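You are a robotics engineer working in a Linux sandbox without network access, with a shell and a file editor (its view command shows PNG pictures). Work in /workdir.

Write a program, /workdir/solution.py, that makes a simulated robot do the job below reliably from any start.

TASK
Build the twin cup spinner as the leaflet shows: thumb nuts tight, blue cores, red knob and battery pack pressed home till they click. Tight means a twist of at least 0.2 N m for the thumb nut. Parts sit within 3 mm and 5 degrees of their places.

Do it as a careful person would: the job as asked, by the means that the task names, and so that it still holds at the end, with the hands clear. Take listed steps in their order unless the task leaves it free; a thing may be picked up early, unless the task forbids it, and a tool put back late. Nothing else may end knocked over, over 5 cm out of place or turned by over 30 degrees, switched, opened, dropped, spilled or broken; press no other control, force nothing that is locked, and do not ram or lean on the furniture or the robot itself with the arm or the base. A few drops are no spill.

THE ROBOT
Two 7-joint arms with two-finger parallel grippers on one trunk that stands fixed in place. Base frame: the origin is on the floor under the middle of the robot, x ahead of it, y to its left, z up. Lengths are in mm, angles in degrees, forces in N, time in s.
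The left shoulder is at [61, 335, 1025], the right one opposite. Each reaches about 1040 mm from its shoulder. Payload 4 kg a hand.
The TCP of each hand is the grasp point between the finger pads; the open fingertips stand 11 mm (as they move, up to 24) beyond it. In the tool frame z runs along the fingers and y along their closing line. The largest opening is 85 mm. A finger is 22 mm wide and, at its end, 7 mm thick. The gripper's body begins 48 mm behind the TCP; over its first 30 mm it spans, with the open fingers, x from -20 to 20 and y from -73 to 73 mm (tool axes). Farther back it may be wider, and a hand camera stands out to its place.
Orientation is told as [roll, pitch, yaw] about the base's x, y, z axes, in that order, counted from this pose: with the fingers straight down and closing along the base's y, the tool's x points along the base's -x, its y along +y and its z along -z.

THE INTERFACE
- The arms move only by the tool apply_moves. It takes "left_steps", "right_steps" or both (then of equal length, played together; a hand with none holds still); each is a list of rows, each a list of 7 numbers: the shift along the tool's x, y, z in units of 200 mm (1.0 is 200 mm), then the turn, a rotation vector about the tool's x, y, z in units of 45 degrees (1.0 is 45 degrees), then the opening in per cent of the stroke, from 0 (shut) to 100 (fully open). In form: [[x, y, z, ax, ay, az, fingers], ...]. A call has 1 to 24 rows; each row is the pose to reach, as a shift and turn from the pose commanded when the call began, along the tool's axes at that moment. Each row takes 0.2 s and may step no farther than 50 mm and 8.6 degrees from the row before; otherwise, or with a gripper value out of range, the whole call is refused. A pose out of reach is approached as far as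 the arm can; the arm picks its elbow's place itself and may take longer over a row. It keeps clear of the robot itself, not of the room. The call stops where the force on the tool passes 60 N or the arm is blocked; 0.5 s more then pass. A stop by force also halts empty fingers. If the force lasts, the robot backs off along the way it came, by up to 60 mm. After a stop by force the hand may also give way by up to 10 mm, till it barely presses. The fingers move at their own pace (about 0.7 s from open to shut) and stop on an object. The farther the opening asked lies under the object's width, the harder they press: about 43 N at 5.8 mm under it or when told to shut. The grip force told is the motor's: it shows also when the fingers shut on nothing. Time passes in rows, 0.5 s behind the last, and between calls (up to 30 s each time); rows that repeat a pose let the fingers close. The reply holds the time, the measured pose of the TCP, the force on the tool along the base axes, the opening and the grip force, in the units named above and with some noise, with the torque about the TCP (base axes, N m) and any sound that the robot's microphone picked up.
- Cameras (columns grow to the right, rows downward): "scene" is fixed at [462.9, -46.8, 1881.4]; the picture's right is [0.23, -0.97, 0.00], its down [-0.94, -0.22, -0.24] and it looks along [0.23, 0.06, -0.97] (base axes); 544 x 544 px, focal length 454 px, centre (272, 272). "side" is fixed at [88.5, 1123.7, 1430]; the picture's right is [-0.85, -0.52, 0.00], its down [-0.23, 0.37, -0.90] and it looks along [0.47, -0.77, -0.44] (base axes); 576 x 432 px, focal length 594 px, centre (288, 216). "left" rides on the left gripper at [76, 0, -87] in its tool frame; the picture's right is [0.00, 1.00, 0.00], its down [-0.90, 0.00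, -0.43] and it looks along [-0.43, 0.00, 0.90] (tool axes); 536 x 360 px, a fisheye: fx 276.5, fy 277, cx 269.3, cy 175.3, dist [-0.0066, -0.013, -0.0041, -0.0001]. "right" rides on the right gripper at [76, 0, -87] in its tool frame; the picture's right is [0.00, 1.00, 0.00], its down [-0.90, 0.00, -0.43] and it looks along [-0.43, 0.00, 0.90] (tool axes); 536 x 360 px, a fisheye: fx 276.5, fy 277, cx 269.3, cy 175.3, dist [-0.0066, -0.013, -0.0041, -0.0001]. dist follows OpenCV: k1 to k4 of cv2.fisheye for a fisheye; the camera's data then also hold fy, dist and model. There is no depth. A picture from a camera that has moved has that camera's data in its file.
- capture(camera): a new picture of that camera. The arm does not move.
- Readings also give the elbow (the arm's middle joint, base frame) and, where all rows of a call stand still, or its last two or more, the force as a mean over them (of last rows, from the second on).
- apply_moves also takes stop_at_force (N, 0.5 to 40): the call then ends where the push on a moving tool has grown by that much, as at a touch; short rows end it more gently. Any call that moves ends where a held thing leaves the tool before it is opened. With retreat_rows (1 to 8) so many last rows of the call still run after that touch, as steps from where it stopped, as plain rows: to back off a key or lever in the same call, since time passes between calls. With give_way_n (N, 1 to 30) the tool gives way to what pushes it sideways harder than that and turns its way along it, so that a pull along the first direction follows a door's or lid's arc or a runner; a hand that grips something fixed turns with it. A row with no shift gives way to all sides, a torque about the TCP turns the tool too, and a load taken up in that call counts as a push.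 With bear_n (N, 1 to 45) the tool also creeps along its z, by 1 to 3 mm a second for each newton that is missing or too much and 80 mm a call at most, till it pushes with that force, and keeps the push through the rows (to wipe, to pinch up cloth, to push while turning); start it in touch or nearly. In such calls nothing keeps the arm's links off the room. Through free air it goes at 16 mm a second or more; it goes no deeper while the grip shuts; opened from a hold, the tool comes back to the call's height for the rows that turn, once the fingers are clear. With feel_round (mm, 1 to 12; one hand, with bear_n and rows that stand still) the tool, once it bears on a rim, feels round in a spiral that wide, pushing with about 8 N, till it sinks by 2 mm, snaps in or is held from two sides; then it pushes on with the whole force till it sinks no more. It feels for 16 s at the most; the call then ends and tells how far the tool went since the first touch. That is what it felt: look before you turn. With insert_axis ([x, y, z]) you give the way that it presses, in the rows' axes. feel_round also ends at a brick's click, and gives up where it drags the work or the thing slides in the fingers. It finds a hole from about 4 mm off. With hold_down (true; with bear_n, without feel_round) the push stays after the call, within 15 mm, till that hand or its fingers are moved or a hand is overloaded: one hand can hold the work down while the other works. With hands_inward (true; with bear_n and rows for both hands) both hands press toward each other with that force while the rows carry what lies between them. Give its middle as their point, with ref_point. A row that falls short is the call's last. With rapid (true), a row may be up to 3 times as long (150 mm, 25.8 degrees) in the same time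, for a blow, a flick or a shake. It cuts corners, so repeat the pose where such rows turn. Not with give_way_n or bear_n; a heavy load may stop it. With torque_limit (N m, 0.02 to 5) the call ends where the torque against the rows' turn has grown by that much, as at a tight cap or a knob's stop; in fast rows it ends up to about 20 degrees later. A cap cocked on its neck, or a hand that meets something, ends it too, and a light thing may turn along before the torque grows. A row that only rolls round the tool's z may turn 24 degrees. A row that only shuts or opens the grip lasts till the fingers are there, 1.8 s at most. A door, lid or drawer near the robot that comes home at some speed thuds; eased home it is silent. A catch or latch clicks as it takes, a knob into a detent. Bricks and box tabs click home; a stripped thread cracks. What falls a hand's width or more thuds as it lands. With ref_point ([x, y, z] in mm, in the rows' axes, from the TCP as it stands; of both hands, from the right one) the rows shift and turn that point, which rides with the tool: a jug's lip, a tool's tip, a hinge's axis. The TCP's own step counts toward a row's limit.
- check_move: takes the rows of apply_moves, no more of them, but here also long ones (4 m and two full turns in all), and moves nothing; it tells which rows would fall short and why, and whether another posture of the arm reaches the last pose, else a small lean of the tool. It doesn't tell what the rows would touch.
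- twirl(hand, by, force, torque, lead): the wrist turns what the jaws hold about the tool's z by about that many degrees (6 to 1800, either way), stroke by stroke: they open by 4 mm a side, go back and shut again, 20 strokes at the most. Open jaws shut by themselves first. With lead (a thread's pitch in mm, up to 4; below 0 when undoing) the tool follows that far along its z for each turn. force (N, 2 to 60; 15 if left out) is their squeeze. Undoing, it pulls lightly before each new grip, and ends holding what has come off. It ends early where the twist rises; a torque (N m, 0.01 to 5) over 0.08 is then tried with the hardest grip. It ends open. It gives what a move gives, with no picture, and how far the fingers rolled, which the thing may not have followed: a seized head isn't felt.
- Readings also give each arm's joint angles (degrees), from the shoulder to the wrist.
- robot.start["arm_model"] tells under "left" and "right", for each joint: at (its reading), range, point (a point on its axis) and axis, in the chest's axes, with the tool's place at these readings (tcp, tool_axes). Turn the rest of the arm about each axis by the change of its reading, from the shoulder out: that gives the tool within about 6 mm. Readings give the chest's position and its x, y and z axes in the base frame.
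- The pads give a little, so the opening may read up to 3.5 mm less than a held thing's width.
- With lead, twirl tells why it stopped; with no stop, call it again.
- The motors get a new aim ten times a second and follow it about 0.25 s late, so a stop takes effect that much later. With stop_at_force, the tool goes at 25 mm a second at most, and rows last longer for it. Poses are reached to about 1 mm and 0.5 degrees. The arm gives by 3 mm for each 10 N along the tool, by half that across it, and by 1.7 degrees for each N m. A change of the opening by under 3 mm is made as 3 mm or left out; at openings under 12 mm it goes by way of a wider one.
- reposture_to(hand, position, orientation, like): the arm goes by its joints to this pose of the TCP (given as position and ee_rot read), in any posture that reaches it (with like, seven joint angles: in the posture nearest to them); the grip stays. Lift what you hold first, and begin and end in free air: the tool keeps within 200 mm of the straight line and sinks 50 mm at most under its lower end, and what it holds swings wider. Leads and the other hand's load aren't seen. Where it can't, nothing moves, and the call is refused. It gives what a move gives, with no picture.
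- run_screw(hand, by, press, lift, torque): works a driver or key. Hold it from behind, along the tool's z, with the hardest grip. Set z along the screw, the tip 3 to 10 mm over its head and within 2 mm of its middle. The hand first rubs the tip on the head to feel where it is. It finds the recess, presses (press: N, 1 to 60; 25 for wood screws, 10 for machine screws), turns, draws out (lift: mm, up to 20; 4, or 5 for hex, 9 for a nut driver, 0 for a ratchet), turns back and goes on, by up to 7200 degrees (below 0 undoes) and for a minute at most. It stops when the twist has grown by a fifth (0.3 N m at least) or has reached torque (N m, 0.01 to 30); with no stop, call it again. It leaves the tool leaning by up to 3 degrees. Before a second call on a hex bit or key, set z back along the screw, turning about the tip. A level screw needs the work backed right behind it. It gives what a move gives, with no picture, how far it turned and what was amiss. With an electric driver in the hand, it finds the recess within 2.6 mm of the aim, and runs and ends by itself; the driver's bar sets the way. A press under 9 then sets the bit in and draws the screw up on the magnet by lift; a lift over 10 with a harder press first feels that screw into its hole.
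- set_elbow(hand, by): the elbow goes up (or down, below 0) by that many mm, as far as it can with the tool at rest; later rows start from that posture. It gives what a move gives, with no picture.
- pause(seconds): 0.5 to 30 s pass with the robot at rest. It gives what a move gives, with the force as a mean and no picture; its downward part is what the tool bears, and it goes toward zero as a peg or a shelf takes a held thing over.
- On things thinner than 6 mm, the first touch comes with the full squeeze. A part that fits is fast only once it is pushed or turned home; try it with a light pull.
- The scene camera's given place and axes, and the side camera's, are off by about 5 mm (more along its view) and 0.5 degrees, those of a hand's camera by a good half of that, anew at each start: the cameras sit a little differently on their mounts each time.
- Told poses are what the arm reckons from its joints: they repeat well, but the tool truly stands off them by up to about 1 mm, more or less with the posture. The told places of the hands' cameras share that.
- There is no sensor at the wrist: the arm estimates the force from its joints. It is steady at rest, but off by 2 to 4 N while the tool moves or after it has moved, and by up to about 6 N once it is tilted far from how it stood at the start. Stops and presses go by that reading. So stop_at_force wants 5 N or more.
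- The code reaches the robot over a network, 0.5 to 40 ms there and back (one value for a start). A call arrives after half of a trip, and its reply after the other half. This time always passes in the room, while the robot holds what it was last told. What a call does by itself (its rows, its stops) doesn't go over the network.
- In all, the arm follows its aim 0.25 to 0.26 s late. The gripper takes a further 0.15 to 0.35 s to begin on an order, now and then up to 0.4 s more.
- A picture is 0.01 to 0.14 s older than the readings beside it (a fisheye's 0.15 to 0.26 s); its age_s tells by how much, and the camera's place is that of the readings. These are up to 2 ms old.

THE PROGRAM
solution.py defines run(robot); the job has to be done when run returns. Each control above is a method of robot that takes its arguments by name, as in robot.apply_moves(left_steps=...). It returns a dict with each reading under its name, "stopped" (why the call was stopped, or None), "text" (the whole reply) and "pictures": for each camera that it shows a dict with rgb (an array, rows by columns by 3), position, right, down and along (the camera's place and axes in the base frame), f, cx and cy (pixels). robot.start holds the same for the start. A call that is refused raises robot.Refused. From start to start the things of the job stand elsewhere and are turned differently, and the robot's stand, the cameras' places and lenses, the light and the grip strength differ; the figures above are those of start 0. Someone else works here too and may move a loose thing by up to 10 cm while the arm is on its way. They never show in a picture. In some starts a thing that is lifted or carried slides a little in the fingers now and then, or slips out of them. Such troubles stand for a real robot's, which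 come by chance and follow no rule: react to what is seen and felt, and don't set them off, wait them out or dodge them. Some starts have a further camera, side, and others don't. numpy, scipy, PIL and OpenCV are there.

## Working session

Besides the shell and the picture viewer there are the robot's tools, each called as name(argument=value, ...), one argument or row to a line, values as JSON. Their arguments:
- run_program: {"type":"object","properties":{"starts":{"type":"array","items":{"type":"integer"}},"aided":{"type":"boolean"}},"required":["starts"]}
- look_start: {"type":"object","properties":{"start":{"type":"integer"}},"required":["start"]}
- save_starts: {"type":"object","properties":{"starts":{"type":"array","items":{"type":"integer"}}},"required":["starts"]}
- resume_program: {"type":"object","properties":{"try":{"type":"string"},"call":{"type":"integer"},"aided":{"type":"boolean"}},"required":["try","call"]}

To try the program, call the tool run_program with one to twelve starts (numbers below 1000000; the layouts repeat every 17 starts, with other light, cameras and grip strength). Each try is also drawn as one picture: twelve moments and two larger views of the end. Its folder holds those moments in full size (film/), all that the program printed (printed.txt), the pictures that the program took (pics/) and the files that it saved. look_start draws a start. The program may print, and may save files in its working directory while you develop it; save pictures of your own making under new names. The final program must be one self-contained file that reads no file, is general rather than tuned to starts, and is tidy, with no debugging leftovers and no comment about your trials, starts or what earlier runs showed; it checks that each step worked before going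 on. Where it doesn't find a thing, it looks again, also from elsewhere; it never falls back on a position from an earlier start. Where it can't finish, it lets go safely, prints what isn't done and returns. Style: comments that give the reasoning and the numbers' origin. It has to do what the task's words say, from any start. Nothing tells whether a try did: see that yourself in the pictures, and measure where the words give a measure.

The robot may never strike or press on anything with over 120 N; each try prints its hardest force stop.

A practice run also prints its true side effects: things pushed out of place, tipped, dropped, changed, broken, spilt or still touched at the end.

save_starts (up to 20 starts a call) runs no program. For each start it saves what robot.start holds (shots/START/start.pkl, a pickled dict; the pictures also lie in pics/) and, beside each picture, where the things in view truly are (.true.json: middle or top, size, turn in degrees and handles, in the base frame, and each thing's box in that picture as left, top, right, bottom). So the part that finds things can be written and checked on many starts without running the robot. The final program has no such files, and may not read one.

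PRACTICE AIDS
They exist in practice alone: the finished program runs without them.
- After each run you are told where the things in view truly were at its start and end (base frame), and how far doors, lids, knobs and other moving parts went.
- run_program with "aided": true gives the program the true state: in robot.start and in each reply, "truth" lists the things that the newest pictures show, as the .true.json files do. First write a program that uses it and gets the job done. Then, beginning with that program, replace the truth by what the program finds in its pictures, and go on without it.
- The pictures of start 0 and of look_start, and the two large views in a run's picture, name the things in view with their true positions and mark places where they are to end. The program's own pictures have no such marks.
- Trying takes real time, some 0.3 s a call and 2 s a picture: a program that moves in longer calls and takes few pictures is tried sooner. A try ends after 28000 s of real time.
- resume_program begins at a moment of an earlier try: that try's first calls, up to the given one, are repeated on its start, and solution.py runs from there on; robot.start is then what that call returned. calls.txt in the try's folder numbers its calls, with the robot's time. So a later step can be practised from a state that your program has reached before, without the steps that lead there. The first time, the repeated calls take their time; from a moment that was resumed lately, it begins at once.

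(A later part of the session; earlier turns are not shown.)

```bash
cd /workdir && cat src/a_geometry.py src/b_shapes.py
```

```text
import contextlib
import functools
import itertools

import cv2
import numpy as np
from numpy.linalg import inv as inverse
from scipy.spatial import cKDTree
from scipy.spatial.transform import Rotation

X, Y, Z = np.eye(3)


class Trouble(Exception):
    """A step did not go as it should."""


# ---------------------------------------------------------------- geometry
# Millimetres and degrees throughout; a pose is a 4 x 4 matrix.

def turn(vector):
    return Rotation.from_rotvec(np.asarray(vector, float), degrees=True).as_matrix()


def turn_vector(matrix):
    return Rotation.from_matrix(matrix[:3, :3]).as_rotvec(degrees=True)


def pose(place=(0, 0, 0), axes=None, yaw=0.0):
    out = np.eye(4)
    out[:3, :3] = turn(Z * yaw) if axes is None else axes
    out[:3, 3] = place
    return out


def carry(frame, points):
    return np.asarray(points, float) @ frame[:3, :3].T + frame[:3, 3]


def shifted(frame, by):
    return pose(frame[:3, 3] + by, frame[:3, :3])


def unit(vectors):
    vectors = np.asarray(vectors, float)
    return vectors / np.maximum(np.linalg.norm(vectors, axis=-1, keepdims=True), 1e-9)


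def length(vector):
    return float(np.linalg.norm(vector))


def bearing(vector):
    return float(np.degrees(np.arctan2(vector[1], vector[0])))


def angle_between(a, b):
    return float(np.degrees(np.arccos(np.clip(unit(a) @ unit(b), -1, 1))))


def wrapped(angle):
    return (angle + 180.0) % 360.0 - 180.0


def spread(low, high, step):
    return np.linspace(low, high, int(np.ceil((high - low) / step - 1e-6)) + 1)


class Shape:
    """A rigid thing in its own axes: boxes and rods that fill it, and the edges that a picture shows.

    An edge sample is a point, its tangent, a radius and an outward direction. With a radius the
    sample lies on the axis of a round surface, whose outline depends on the viewpoint.
    """

    def __init__(self, step=3.0):
        self.step = step
        self.boxes, self.rods = [], []
        self.edges = np.zeros((0, 10))
        self.tint = None  # a mix of a picture's channels; if set, only the border of that colour is fitted

    def _add(self, points, tangents, radius=0.0, outward=(0, 0, 0)):
        rows = np.zeros((len(points), 10))
        rows[:, :3], rows[:, 3:6], rows[:, 6], rows[:, 7:] = points, tangents, radius, outward
        self.edges = np.vstack([self.edges, rows])

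    def line(self, start, end, radius=0.0, outward=(0, 0, 0)):
        start, end = np.array(start, float), np.array(end, float)
        count = max(1, int(length(end - start) / self.step + 0.37))
        share = (np.arange(count)[:, None] + 0.5) / count
        self._add(start + (end - start) * share, unit(end - start), radius, outward)

    def ring(self, axis, centre, radius):
        count = max(12, int(2 * np.pi * radius / self.step))
        angle = np.arange(count)[:, None] * 2 * np.pi / count
        a, b = np.eye(3)[(axis + 1) % 3], np.eye(3)[(axis + 2) % 3]
        self._add(np.add(centre, radius * (np.cos(angle) * a + np.sin(angle) * b)),
                  np.cos(angle) * b - np.sin(angle) * a)

    def prism(self, corners, depth):
        """The edges of a flat outline drawn out along the vector depth."""
        corners = np.array(corners, float)
        for a, b in zip(corners, np.roll(corners, 1, axis=0)):
            self.line(a, b)
            self.line(a + depth, b + depth)
            self.line(a, a + depth)

    def box(self, low, high, edges=True, rounding=0.0):
        low, high = np.minimum(low, high), np.maximum(low, high)
        centre, half = (low + high) / 2, (high - low) / 2
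        self.boxes.append((centre, half, rounding))
        for axis, a, b in itertools.product(range(3), (-1, 1), (-1, 1)) if edges else ():
            corner = np.roll([0, a, b], axis)
            middle = centre + corner * (half - rounding)
            along = np.eye(3)[axis] * (half[axis] - rounding)
            self.line(middle - along, middle + along, rounding, unit(corner))

    def rod(self, axis, start, span, radius, edges=True, rims=(0, 1)):
        start = np.array(start, float)
        along = np.eye(3)[axis] * span
        self.rods.append((axis, start + along / 2, radius, abs(span) / 2))
        if edges:
            self.line(start, start + along, radius)
            for end in rims:
                self.ring(axis, start + along * end, radius)

    def fence(self, centre, inner, wall, height, edges=True):
        """Four walls that stand on centre round an opening with the half sides inner."""
        centre = np.array(centre, float)
        outer = np.add(inner, wall)
        for side in (-1, 1):
            self.box(centre + [side * inner[0], -outer[1], 0], centre + [side * outer[0], outer[1], height], False)
            self.box(centre + [-outer[0], side * inner[1], 0], centre + [outer[0], side * outer[1], height], False)
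        for a, b in (inner, outer) if edges else ():
            self.prism(centre + [[a, b, 0], [-a, b, 0], [-a, -b, 0], [a, -b, 0]], Z * height)

    def corners(self):
        """The outermost points of all the solids."""
        signs = np.array(list(itertools.product((-1, 1), repeat=3)))
        out = [c + h * signs for c, h, _ in self.boxes]
        angle = np.arange(16) * np.pi / 8
        for axis, c, r, h in self.rods:
            rim = [np.stack([np.full(16, end), r * np.cos(angle), r * np.sin(angle)], 1) for end in (-h, h)]
            out.append(c + np.roll(np.vstack(rim), axis, axis=1))
        return np.vstack(out)

    def skin(self):
        """Points all over the surface, closer together on small solids."""
        points = []
        for c, h, _ in self.boxes:
            step = np.clip(np.sort(h)[1] / 2, 4, 14)
            grid = np.stack(np.meshgrid(*[spread(-e, e, step) for e in h]), -1).reshape(-1, 3)
            points.append(c + grid[(np.abs(grid) > h - 1e-6).any(axis=1)])
        for axis, c, r, h in self.rods:
            step = np.clip(r / 2, 4, 14)
            along, angle = np.meshgrid(spread(-h, h, step), spread(0, 2 * np.pi, min(step / r, 0.8)))
            grid = np.stack([along, r * np.cos(angle), r * np.sin(angle)], -1).reshape(-1, 3)
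            points.append(c + np.roll(np.vstack([grid, [[h, 0, 0], [-h, 0, 0]]]), axis, axis=1))
        return np.vstack(points)

    def distance(self, points):
        """Signed distance of each point from the shape."""
        best = np.full(len(points), np.inf)
        beyond = [np.abs(points - c) - h for c, h, _ in self.boxes]
        for axis, c, r, h in self.rods:
            q = np.roll(points - c, -axis, axis=1)
            beyond.append(np.stack([np.abs(q[:, 0]) - h, np.hypot(q[:, 1], q[:, 2]) - r], 1))
        for q in beyond:
            outside = np.maximum(q, 0)
            best = np.minimum(best, np.sqrt((outside * outside).sum(1)) + np.minimum(q.max(1), 0))
        return best

    def hides(self, eye, points, grow):
        """Which points the shape, grown by that much, covers from the eye (one for all, or one for each)."""
        ray = np.ascontiguousarray((points - eye).T, np.float32)
        ray[np.abs(ray) < 1e-6] = 1e-6
        eye = np.ascontiguousarray(np.atleast_2d(eye).T, np.float32)
        hidden = np.zeros(len(points), bool)
        for c, h, rounding in self.boxes:
            middle = (np.float32(c[:, None]) - eye) / ray
            half = np.float32(np.maximum(h + grow - 0.3 * rounding, 0.1)[:, None]) / np.abs(ray)
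            hidden |= np.maximum((middle - half).max(0), 0) < np.minimum((middle + half).min(0), 1)
        for axis, c, r, h in self.rods:
            o, i, j = np.float32(c[:, None]) - eye, (axis + 1) % 3, (axis + 2) % 3
            level, depth = o[axis] / ray[axis], float(h + grow) / np.abs(ray[axis])
            square = ray[i] ** 2 + ray[j] ** 2
            middle = (ray[i] * o[i] + ray[j] * o[j]) / square
            miss = (ray[i] * o[j] - ray[j] * o[i]) ** 2 / square
            half = np.sqrt(np.maximum(float(r + grow) ** 2 - miss, 0) / square)
            hidden |= (np.maximum(np.maximum(level - depth, middle - half), 0)
                       < np.minimum(np.minimum(level + depth, middle + half), 1))
        return hidden


class Body:
    """A shape at a pose in the robot's base frame."""

    def __init__(self, kind, shape, frame):
        self.kind, self.shape, self.frame = kind, shape, np.array(frame, float)
        self.views = []  # the pictures in which it was found
        self.low, self.high = shape.corners.min(0), shape.corners.max(0)
        self.middle, self.radius = (self.low + self.high) / 2, length(self.high - self.low) / 2

    @property
    def place(self):
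        return self.frame[:3, 3]

    @property
    def centre(self):
        return carry(self.frame, self.middle)

    @property
    def corners(self):
        return carry(self.frame, self.shape.corners)

    @property
    def skin(self):
        return carry(self.frame, self.shape.skin)

    def at(self, frame):
        return Body(self.kind, self.shape, frame)

    def gap(self, points, most=30.0):
        """The least distance to the points, told exactly up to most."""
        local = carry(inverse(self.frame), points)
        local = local[((local > self.low - most) & (local < self.high + most)).all(1)]
        return min(most, self.shape.distance(local).min()) if len(local) else most


# ---------------------------------------------------------------- the parts
# Sizes are as measured in hand-camera pictures. Every part has the axes that the base has once the part is
# fitted: x runs from the pans to the motor, z up, and the base's origin is the middle of the plate's top.

TABLE_TOP, TRAY_THICKNESS, PLATE_THICKNESS = 740.0, 8.0, 16.3
BLOCK_X, STUD_Y, STUD_TOP = (-35.0, 45.0), 76.0, 84.3
ARBOR_X, ARBOR_Y, ARBOR_Z = -22.8, 45.0, 51.9
PAN_X, MOTOR_X, BATTERY_XY, GUARD_X = -103.9, 116.0, (126.0, -66.9), 75.4
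BLOCK_TOP, BAR_TOP, MOTOR_TOP, SOCKET_TOP = 60.3, 68.2, 73.8, 11.0


def mirrored(half, x):
    """A profile in the plane at x, made of one half (y, z) and its mirror image."""
    return [(x, y, z) for y, z in half] + [(x, -y, z) for y, z in half[::-1]]


def make_shapes():
    s = {kind: Shape(step) for kind, step in dict(
        plate=6, base=4, pan=2, block=4, arbor=3, bar=4, nut=1.7, gear=2.2, core=2.5, battery=2, motor=2.2,
        knob=1.7, guard=4, tray=8).items()}
    s["plate"].box([-158.9, -98.9, -PLATE_THICKNESS], [158.9, 98.9, 0], False)
    corners = np.array([[1, 1, 0], [-1, 1, 0], [-1, -1, 0], [1, -1, 0]]) * [158.9, 98.9, 0]
    for a, b in zip(corners, np.roll(corners, 1, axis=0)):
        s["plate"].line(a, b)
    s["base"].fence([MOTOR_X, 0, 0], (21.65, 21.65), 3.85, SOCKET_TOP)
    s["base"].fence([*BATTERY_XY, 0], (16.6, 24.6), 3.0, SOCKET_TOP)
    # A pan's thin rim shows two edges a millimetre apart, so it is fitted by the border of its magenta.
    s["pan"].tint = np.array([0, 1.5, -1])
    for half in ([49.6, 21, 0], [43.8, 26.8, 0], [47.5, 24.7, 0]):
        s["pan"].box(np.negative(half), half + 3 * Z, False)
    for z, x, radius in ((0, 43, 6.6), (17.9, 42.2, 7.7)):
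        angles = np.radians([quarter + step for quarter in range(0, 360, 90) for step in (0, 30, 60, 90)])
        rim = np.repeat([[x, 20.2, z], [-x, 20.2, z], [-x, -20.2, z], [x, -20.2, z]], 4, 0)
        rim[:, :2] += radius * np.stack([np.cos(angles), np.sin(angles)], 1)
        for a, b in zip(rim, np.roll(rim, 1, axis=0)):
            s["pan"].line(a, b)
    s["block"].box([-6.9, -87.8, 0], [6.9, 87.8, 43.8], False)
    s["block"].box([-6.9, -36.35, 0], [6.9, 36.35, BLOCK_TOP], False)
    s["block"].prism(mirrored([(87.8, 0), (87.8, BLOCK_TOP), (53.65, BLOCK_TOP), (53.65, 43.8), (36.35, 43.8),
                               (36.35, BLOCK_TOP)], -6.9), X * 13.8)
    s["bar"].box([-6.95, -87.85, 0], [6.95, 87.85, 7.7])
    s["guard"].box([-12.9, -95.8, 86.2], [12.9, 95.8, 89.4], False)
    s["guard"].box([-6.7, -19.6, 89.4], [6.7, 19.6, 105])
    s["guard"].prism(mirrored([(80, 86.2), (80, 0), (95.8, 0), (95.8, 89.4)], -12.9), X * 25.8)
    for side in (-1, 1):
        for x in BLOCK_X:
            s["base"].rod(2, [x, side * STUD_Y, 0], STUD_TOP - 1.7, 2.85, rims=(1,))
        s["base"].rod(2, [GUARD_X, side * 88, 0], 16, 2.85, rims=(1,))
        s["base"].fence([PAN_X, side * ARBOR_Y, 0], (50.45, 28.55), 3.5, 2.8)
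        s["pan"].box([-44.5, side * 26, 3], [44.5, side * 27.9, 18], False)
        s["pan"].box([side * 48, -22.5, 3], [side * 49.9, 22.5, 18], False)
        for end in (-1, 1):
            s["pan"].rod(2, [end * 45.8, side * 23.8, 3], 15, 2.5, False)
        s["block"].box([-6.9, side * 53.65, 0], [6.9, side * 87.8, BLOCK_TOP], False)
        s["block"].ring(2, [0, side * STUD_Y, BLOCK_TOP], 3.5)
        s["bar"].ring(2, [0, side * STUD_Y, 7.7], 3.4)
        s["guard"].box([-12.9, side * 80, 0], [12.9, side * 95.8, 89.4], False)
    s["arbor"].rod(0, [-110.2, 0, 0], 220.4, 7.9, rims=(1,))
    s["arbor"].rod(0, [-112.8, 0, 0], 3, 6.2, False)
    s["arbor"].ring(0, [-112.8, 0, 0], 6.2)
    for x, thickness in ((-1.4, 3.8), (57, 3.8), (83, 2)):
        s["arbor"].rod(0, [x - thickness / 2, 0, 0], thickness, 11.75)
    s["nut"].rod(2, [0, 0, 0], 4, 6.5, rims=(0,))
    s["nut"].rod(2, [0, 0, 4], 9.9, 12.8)
    s["gear"].rod(0, [0, 0, 0], 9.9, 31.4)
    s["gear"].rod(0, [9.9, 0, 0], 14.1, 12.95)
    for end in (0, 1):
        s["nut"].ring(2, [0, 0, 13.9 * end], 3.0)
        s["gear"].ring(0, [24 * end, 0, 0], 8.05)
    s["core"].rod(0, [-54.3, 0, 0], 52.2, 27.95)
    for x, radius in ((0, 26), (-59.9, 23.4)):
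        s["core"].rod(0, [x, 0, 0], 6 if x else -3, radius, False)
        s["core"].ring(0, [x, 0, 0], radius)
    s["core"].ring(0, [0, 0, 0], 9.7)
    s["battery"].box([-15.9, -23.8, 0], [15.9, 23.8, 39.6], rounding=1.5)
    for x in (-15.9, 15.9):
        s["battery"].line([x, -20, 30.8], [x, 20, 30.8])
    s["motor"].box([-20.8, -20.8, 0], [20.8, 20.8, MOTOR_TOP], rounding=2.6)
    s["motor"].rod(2, [0, 0, MOTOR_TOP], 11.4, 2.85, rims=(1,))
    s["motor"].rod(0, [-43.4, 0, ARBOR_Z], 22.6, 2.85, rims=())
    s["motor"].rod(0, [-53.2, 0, ARBOR_Z], 9.8, 16.4)
    s["knob"].rod(2, [0, 0, 0], 8, 12.7, rims=(0,))
    s["knob"].rod(2, [0, 0, 8], 7.3, 11.9, rims=(1,))
    s["knob"].ring(2, [0, 0, 0], 3.0)
    s["tray"].box([-165, -130, -TRAY_THICKNESS], [165, 130, 0])
    return s


def blocks(*corners):
    """A shape of plain boxes, each given by two opposite corners."""
    shape = Shape()
    for low, high in corners:
        shape.box(low, high, False)
    return shape


SHAPES = make_shapes()
# The trays' cradles, in the axes of the part that each holds.
CRADLES = {
    "core": blocks(([-18, -31, -43.4], [-10, 31, -16]), ([-50, -31, -43.4], [-42, 31, -16])),
    "gear": blocks(([-4, -34, -47.6], [14, 34, -16])),
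    "arbor": blocks(([26, -13, -23.3], [34, 13, -1]), ([-89, -13, -23.3], [-81, 13, -1])),
    "bar": blocks(([-19, -54, -10], [19, -46, 0]), ([-19, 46, -10], [19, 54, 0])),
}
ROUND = {"arbor": 0, "gear": 0, "core": 0, "nut": 2, "knob": 2, "stud": 2}  # the axis that each is round about
TWOFOLD = ("pan", "block", "bar", "battery", "guard", "tray")  # the same after half a turn about z
WIDEST = 85.1


def tip_reach(opening):
    """How far the fingertips stand beyond the TCP: they swing on 57.5 mm links, and stand at 11 mm when open."""
    return np.sqrt(57.5 ** 2 - (opening / 2 - 5.7) ** 2) - 33.0


@functools.lru_cache(maxsize=None)
def hand_shape(opening, whole=False):
    """The gripper in the tool's axes at an opening in whole mm; whole adds the cameras and the wrist."""
    s, tip, half, shut = Shape(), tip_reach(opening), opening / 2 + 0.15, 1 - opening / WIDEST
    knuckle = [62.1 - 6.6 * shut ** 2, -87.6 + 23.8 * shut]  # where the outer link meets its crank
    for side in (-1, 1):
        s.box([-11, side * half, tip - 38], [11, side * (half + 6.8), tip - (0 if whole else 3)], False)
        if not whole:
            s.box([-8.5, side * half, tip - 4], [8.5, side * (half + 6.8), tip], False)
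        s.box([-8, side * (half + 6), tip - 38], [8, side * (half + 14), tip - 11], False)
        s.box([-19.5, side * (half + 1), tip - 62], [19.5, side * (half + 15), tip - 41], False)
        s.box([-14, side * half, tip - 62], [14, side * (half + 32), tip - 43], False)
        s.box([-19.5, side * min(half, 8), -80], [19.5, side * (half + 12), tip - 55], False)
        for y, z in np.linspace([half + 25.7, tip - 51], knuckle, 4)[1:]:
            s.box([-14, side * 20, z - 8], [14, side * (y + 7), z + 10], False)
    s.box([-30, -38, -150], [30, 38, -62], False)
    if whole:
        s.box([30, -17, -128], [102, 17, -78], False)
        s.box([30, -48, -165], [82, 48, -130], False)
        s.box([-57, -24, -114], [-30, 24, -68], False)
        s.rod(2, [0, 0, -355], 270, 47, False)
    return s


def pad_edges(opening):
    """The edges of the finger pads that the hand's own camera sees."""
    s, tip, half = Shape(0.8), tip_reach(opening), opening / 2 + 0.15
    s.box([0, 0, -61], [1, 1, -60], False)
    for side in (-1, 1):
        s.line([-11, side * half, tip - 6], [-11, side * half, tip - 33])
        s.line([-6, side * half, tip], [6, side * half, tip])
        s.line([8.4, side * (half + 1.5), tip], [8.4, side * (half + 6), tip])
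        s.line([11, side * (half + 6.5), tip - 4], [11, side * (half + 6.5), tip - 10])
        s.line([11, side * (half + 1.5), tip - 37.5], [11, side * (half + 6), tip - 37.5])
    return s
```

```bash
cd /workdir && cat src/c_vision.py
```

```text
# ---------------------------------------------------------------- pictures and edge fitting

# Colour classes by the logarithms of red over green and blue over green, and by brightness. Each camera's cast is
# taken out first, so that the table top reads TABLE_TINT. The limits run midway between the parts' measured hues.
TABLE_TINT = np.array([0.09, -0.16])
COLOURS = {
    "blue": lambda r, b, light: (r < -0.15) & (b > 0.22),
    "teal": lambda r, b, light: (r < -0.22) & (b < 0.12),
    "purple": lambda r, b, light: (b > 0.24) & (r > -0.12) & (b > r + 0.02),
    "pink": lambda r, b, light: (r > 0.16) & (b > 0.3 * r - 0.1) & (b < 0.8 * r) & (b > 0),
    "red": lambda r, b, light: (r > 0.42) & (b < 0.08 * r) & (b > -0.55 * r),
    "orange": lambda r, b, light: (r > 0.42) & (b < -0.7 * r) & (b > -1.9 * r) & (light > 70),
    "gold": lambda r, b, light: (r > -0.07) & (b < -0.22 - 1.65 * r) & (light > 30) | (light > 215) & (b < -4 * r - 0.1),
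    "black": lambda r, b, light: (light < 88) & (np.abs(r) < 0.17) & (np.abs(b) < 0.17),
    "white": lambda r, b, light: (light > 105) & (np.abs(r) < 0.12) & (np.abs(b - r * 0.3) < 0.105) | (light > 246),
    "grey": lambda r, b, light: (np.abs(r) < 0.12) & (np.abs(b - r * 0.3) < 0.105),
    "wood": lambda r, b, light: (r > 0.17) & (r < 0.45) & (b < -0.22) & (b > -0.22 - 1.65 * r),
    "table": lambda r, b, light: (light > 70) & (np.abs(r - 0.08) < 0.08) & (np.abs(b + 0.17) < 0.07),
}


class View:
    """One picture, its camera's pose and lens, and the hand that blocks part of it."""

    def __init__(self, picture, mount=np.eye(4), hand=None, cast=(0.0, 0.0)):
        axes = Rotation.from_matrix(np.array([picture["right"], picture["down"], picture["along"]]).T)
        self.told = pose(picture["position"], axes.as_matrix())
        self.frame = self.told @ mount
        self.hand, self.cast = hand, cast
        self.focal = np.array([picture["f"], picture.get("fy", picture["f"])])
        self.middle = np.array([picture["cx"], picture["cy"]]) - 0.5
        self.bend = picture["dist"] if picture.get("model") == "fisheye" else None
        self.rgb = cv2.GaussianBlur(np.asarray(picture["rgb"], np.float32), (0, 0), 0.5)
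        self.size = np.array(self.rgb.shape[1::-1])
        red, green, blue = np.moveaxis(self.rgb, 2, 0)
        # Shadows change brightness and hardly hue, so hue counts for more in an edge's strength.
        self.channels = np.stack([(red + green + blue) / 3, red - green, (red + green) / 2 - blue], -1)

    @property
    def place(self):
        return self.frame[:3, 3]

    def hues(self):
        smooth = cv2.GaussianBlur(self.rgb, (0, 0), 0.7) + 6
        return np.log(smooth[..., ::2] / smooth[..., 1:2])

    def coloured(self, *names):
        red, blue = np.moveaxis(self.hues() - self.cast, 2, 0)
        return np.any([COLOURS[name](red, blue, self.channels[..., 0]) for name in names], axis=0)

    def table_hues(self):
        """The hues at an even grid over the table. Its top lies midway between the white plate and the wood."""
        grid = np.stack(np.meshgrid(spread(520, 940, 8), spread(-540, 540, 8), [TABLE_TOP]), -1).reshape(-1, 3)
        pixels = self.project(grid)
        column, row = np.rint(pixels[self.inside(pixels) & (unit(grid - self.place)[:, 2] < -0.5)]).astype(int).T
        hues = self.hues()[row, column][self.channels[row, column, 0] > 90]
        return hues[np.abs(hues - np.median(hues, axis=0)).max(1) < 0.3] if len(hues) else hues

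    def _bent(self, angle):
        return 1 + sum(k * angle ** (2 * n + 2) for n, k in enumerate(self.bend))

    def project(self, points):
        local = (np.asarray(points, float) - self.place) @ self.frame[:3, :3]
        if self.bend is None:
            scale = 1 / np.maximum(local[..., 2], 1.0)
        else:
            radius = np.maximum(np.hypot(local[..., 0], local[..., 1]), 1e-9)
            angle = np.minimum(np.arctan2(radius, local[..., 2]), 1.5)
            scale = angle * self._bent(angle) / radius
        return self.middle + self.focal * local[..., :2] * scale[..., None]

    def rays(self, pixels):
        flat = (np.asarray(pixels, float) - self.middle) / self.focal
        if self.bend is not None:
            angle = radius = np.maximum(np.linalg.norm(flat, axis=-1, keepdims=True), 1e-9)
            for _ in range(6):
                angle = radius / self._bent(angle)
            flat = flat * np.tan(np.minimum(angle, 1.5)) / radius
        return unit(np.concatenate([flat, np.ones_like(flat[..., :1])], -1)) @ self.frame[:3, :3].T

    def on_level(self, pixels, height):
        rays = self.rays(pixels)
        return self.place + rays * (height - self.place[2]) / np.minimum(rays[..., 2:], -0.05)

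    def inside(self, pixels, border=5):
        good = ((pixels > border) & (pixels < self.size - border)).all(-1)
        if self.bend is not None:
            # The fisheye's picture ends in a black ring, about 1.03 focal lengths from its middle.
            good &= np.linalg.norm((pixels - self.middle) / self.focal, axis=-1) < 1.0
        return good

    def read(self, image, pixels):
        pixels = np.asarray(pixels, np.float32)
        return cv2.remap(image, pixels[..., 0], pixels[..., 1], cv2.INTER_LINEAR, borderMode=cv2.BORDER_REPLICATE)

    def slope(self, points, normals):
        """Pixels along each normal for each mm that its point moves."""
        here = self.project(points)
        return np.stack([((self.project(points + 0.05 * e) - here) * normals).sum(1) / 0.05 for e in (X, Y, Z)], 1)

    def covered(self, points, bodies, grow=0.3):
        hidden = np.zeros(len(points), bool)
        rays = unit(points - self.place)
        for body in bodies:
            toward = body.centre - self.place
            near = np.linalg.norm(np.cross(rays, toward), axis=1) < body.radius + 2
            if near.any():
                back = inverse(body.frame)
                hidden[near] |= body.shape.hides(carry(back, self.place), carry(back, points[near]), grow)
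        return hidden


class Outline:
    """The edge samples of a body that a view shows, with the strength of the picture's edges across each."""

    PITCH = 0.5

    def __init__(self, view, body, others, reach):
        self.view, self.body = view, body
        eye = carry(inverse(body.frame), view.place)
        edges = body.shape.edges
        sharp, curved = edges[edges[:, 6] == 0], edges[edges[:, 6] > 0]
        points, tangents = [sharp[:, :3]], [sharp[:, 3:6]]
        toward = eye - curved[:, :3]
        toward -= curved[:, 3:6] * (toward * curved[:, 3:6]).sum(1, keepdims=True)
        lean = np.minimum(curved[:, 6:7] / np.maximum(np.linalg.norm(toward, axis=1, keepdims=True), 1e-6), 1)
        for side in (-1, 1):
            out = side * unit(np.cross(curved[:, 3:6], toward)) * np.sqrt(1 - lean ** 2) + unit(toward) * lean
            keep = (lean[:, 0] < 0.5) & (~curved[:, 7:].any(1) | ((out * curved[:, 7:]).sum(1) > 0.69))
            points.append((curved[:, :3] + out * curved[:, 6:7])[keep])
            tangents.append(curved[keep, 3:6])
        points, tangents = np.vstack(points), np.vstack(tangents)
        keep = ~body.shape.hides(eye, points, -0.25)
        world = carry(body.frame, points)
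        pixels = view.project(world)
        along = view.project(carry(body.frame, points + tangents * 0.2)) - pixels
        keep &= view.inside(pixels) & (np.abs((unit(points - eye) * tangents).sum(1)) < 0.97)
        blockers = [b for b in others if b is not body]
        keep[keep] = ~view.covered(world[keep] + unit(view.place - world[keep]) * 2.5, blockers)
        if view.hand is not None and body.kind != "fingers":
            keep[keep] = ~view.covered(world[keep], [view.hand], 1.0)
        keep[keep] = ~self._crowded(body.shape, eye, points[keep], tangents[keep], view.focal[0])
        self.points, self.pixels, along = points[keep], pixels[keep], unit(along[keep])
        self.normals = along[:, ::-1] * [1, -1]
        self.offsets = np.arange(-reach - 1, reach + 1.01, self.PITCH)
        self.strength = np.zeros((len(self.points), len(self.offsets)))
        if len(self.points):
            steps = np.arange(-reach - 1.5, reach + 1.51, self.PITCH)[None, :, None] * self.normals[:, None]
            profile = sum(view.read(view.channels, self.pixels[:, None] + steps + k * along[:, None])
                          for k in (-1, 0, 1)) / 3
            light = 25 + profile[..., 0].mean(1, keepdims=True)
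            if body.shape.tint is not None:
                profile = profile @ body.shape.tint[:, None]
            self.strength = np.linalg.norm(profile[:, 2:] - profile[:, :-2], axis=2) / light

    @staticmethod
    def _crowded(shape, eye, points, tangents, focal):
        """Creases within 4 pixels of the body's border: the border's stronger edge would be taken for them."""
        rays = unit(points - eye)
        across = unit(np.cross(tangents, rays)) * np.linalg.norm(points - eye, axis=1, keepdims=True) / focal
        tests = np.vstack([points + 25 * rays + k * across for k in (-0.5, 0.5, -4, 4)])
        within = shape.hides(eye, tests, 0.0).reshape(4, -1)
        return within[:2].all(0) & (~within[2:].all(0) | (shape.tint is not None))

    def world(self):
        return carry(self.body.frame, self.points)

    def rate(self, frame):
        """Pixels across each edge for a shift (mm) and turn (degrees) of the body in that frame's axes."""
        world = self.world()
        slope = self.view.slope(world, self.normals)
        spin = np.cross(world - frame[:3, 3], slope) * np.pi / 180
        return np.hstack([slope @ frame[:3, :3], spin @ frame[:3, :3]])

    def match(self, reach):
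        """Picks each sample's nearest strong edge: its offset in pixels and a weight from 0 to 1."""
        s = self.strength
        peak = np.zeros_like(s, bool)
        peak[:, 1:-1] = (s[:, 1:-1] >= s[:, :-2]) & (s[:, 1:-1] > s[:, 2:])
        worth = peak * s / (s + 0.15) * np.exp(-0.5 * (self.offsets / (0.8 * reach)) ** 2)
        rows, best = np.arange(len(s)), np.clip(worth.argmax(1), 1, s.shape[1] - 2)
        before, top, after = s[rows, best - 1], s[rows, best], s[rows, best + 1]
        fine = np.clip(0.5 * (before - after) / np.minimum(before - 2 * top + after, -1e-9), -1, 1)
        return self.offsets[best] + fine * self.PITCH, peak[rows, best] * top ** 2 / (top ** 2 + 0.04 ** 2)

    def hits(self):
        """For each sample, from 0 to 1, how well it lies on an edge of the picture."""
        offset, weight = self.match(1.5)
        return weight * np.exp(-0.5 * offset ** 2)


def twisted(frame, about, twist):
    """The frame after a shift and turn that are given in the axes of the frame about."""
    return about @ pose(twist[:3], turn(twist[3:])) @ inverse(about) @ frame


class Freedom:
    """Lets bodies or views move together: each in the axes of a frame, by about sigma (3 x mm, 3 x degrees)."""

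    def __init__(self, sigma, things, frames):
        self.sigma = np.maximum(np.array(sigma, float), 1e-4)
        self.members = list(zip(things, [np.array(frame) for frame in frames]))
        self.total = np.zeros(6)
        self.doubt = self.sigma

    def apply(self, twist):
        self.total = self.total + twist
        for thing, frame in self.members:
            thing.frame = twisted(thing.frame, frame, twist)

    def rate(self, outline):
        out = np.zeros((len(outline.points), 6))
        for thing, frame in self.members:
            if thing is outline.body or thing is outline.view:
                out += outline.rate(frame) * (1 if thing is outline.body else -1)
        return out


def search(pairs, freedom, spans, others):
    """Tries a grid of twists, spans wide to each side, and applies the one that meets most edges."""
    outlines = [o for o in (Outline(view, body, others, 22) for view, body in pairs) if len(o.points)]
    if not outlines:
        return
    rate = np.vstack([freedom.rate(o) for o in outlines])
    strength = np.vstack([o.strength for o in outlines])
    strength = cv2.GaussianBlur(np.float32(strength / (strength + 0.12)), (7, 1), 1.2)
    strength[:, [0, -1]] = np.median(strength)
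    # The grid's steps move the outline by about 1.3 pixels each.
    speed = np.sqrt((rate ** 2).mean(0))
    steps = [np.linspace(-s, s, 2 * min(int(s * v / 0.9) + (s > 0), 14) + 1) for s, v in zip(spans, speed)]
    grid = np.stack(np.meshgrid(*steps), -1).reshape(-1, 6)
    stride = 1 + len(grid) * len(rate) // 2000000
    rate, strength = rate[::stride], strength[::stride]
    cell = np.clip(np.rint(grid @ rate.T / Outline.PITCH).astype(int) + strength.shape[1] // 2, 0,
                   strength.shape[1] - 1)
    score = strength[np.arange(len(rate)), cell].mean(1)
    score -= 0.004 * ((grid / np.maximum(spans, 1e-6)) ** 2).sum(1)
    freedom.apply(grid[score.argmax()])


def fit(pairs, freedoms, others, reaches=(3, 2, 1.5)):
    """Moves the freedoms till the bodies' edges lie on those of the pictures (robust Gauss-Newton)."""
    prior = np.concatenate([f.sigma for f in freedoms]) ** -2.0
    for reach in reaches:
        outlines = [o for o in (Outline(view, body, others, reach) for view, body in pairs) if len(o.points)]
        if not outlines:
            return
        rate = np.vstack([np.hstack([f.rate(o) for f in freedoms]) for o in outlines])
        offset, weight = np.hstack([o.match(reach) for o in outlines])
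        total, step = np.concatenate([f.total for f in freedoms]), np.zeros(len(prior))
        for scale in (0.6, 0.45, 0.3, 0.3, 0.3):
            # Neighbouring samples err together, so each counts as if it were good to a pixel only.
            share = weight / (1 + ((offset - rate @ step) / (scale * reach)) ** 2) ** 2
            normal = rate.T @ (rate * share[:, None]) + np.diag(prior)
            step = np.linalg.solve(normal, rate.T @ (share * offset) - prior * total)
        doubts = np.sqrt(np.diag(np.linalg.inv(normal)))
        for n, freedom in enumerate(freedoms):
            freedom.apply(step[6 * n:6 * n + 6])
            freedom.doubt = doubts[6 * n:6 * n + 6]
```

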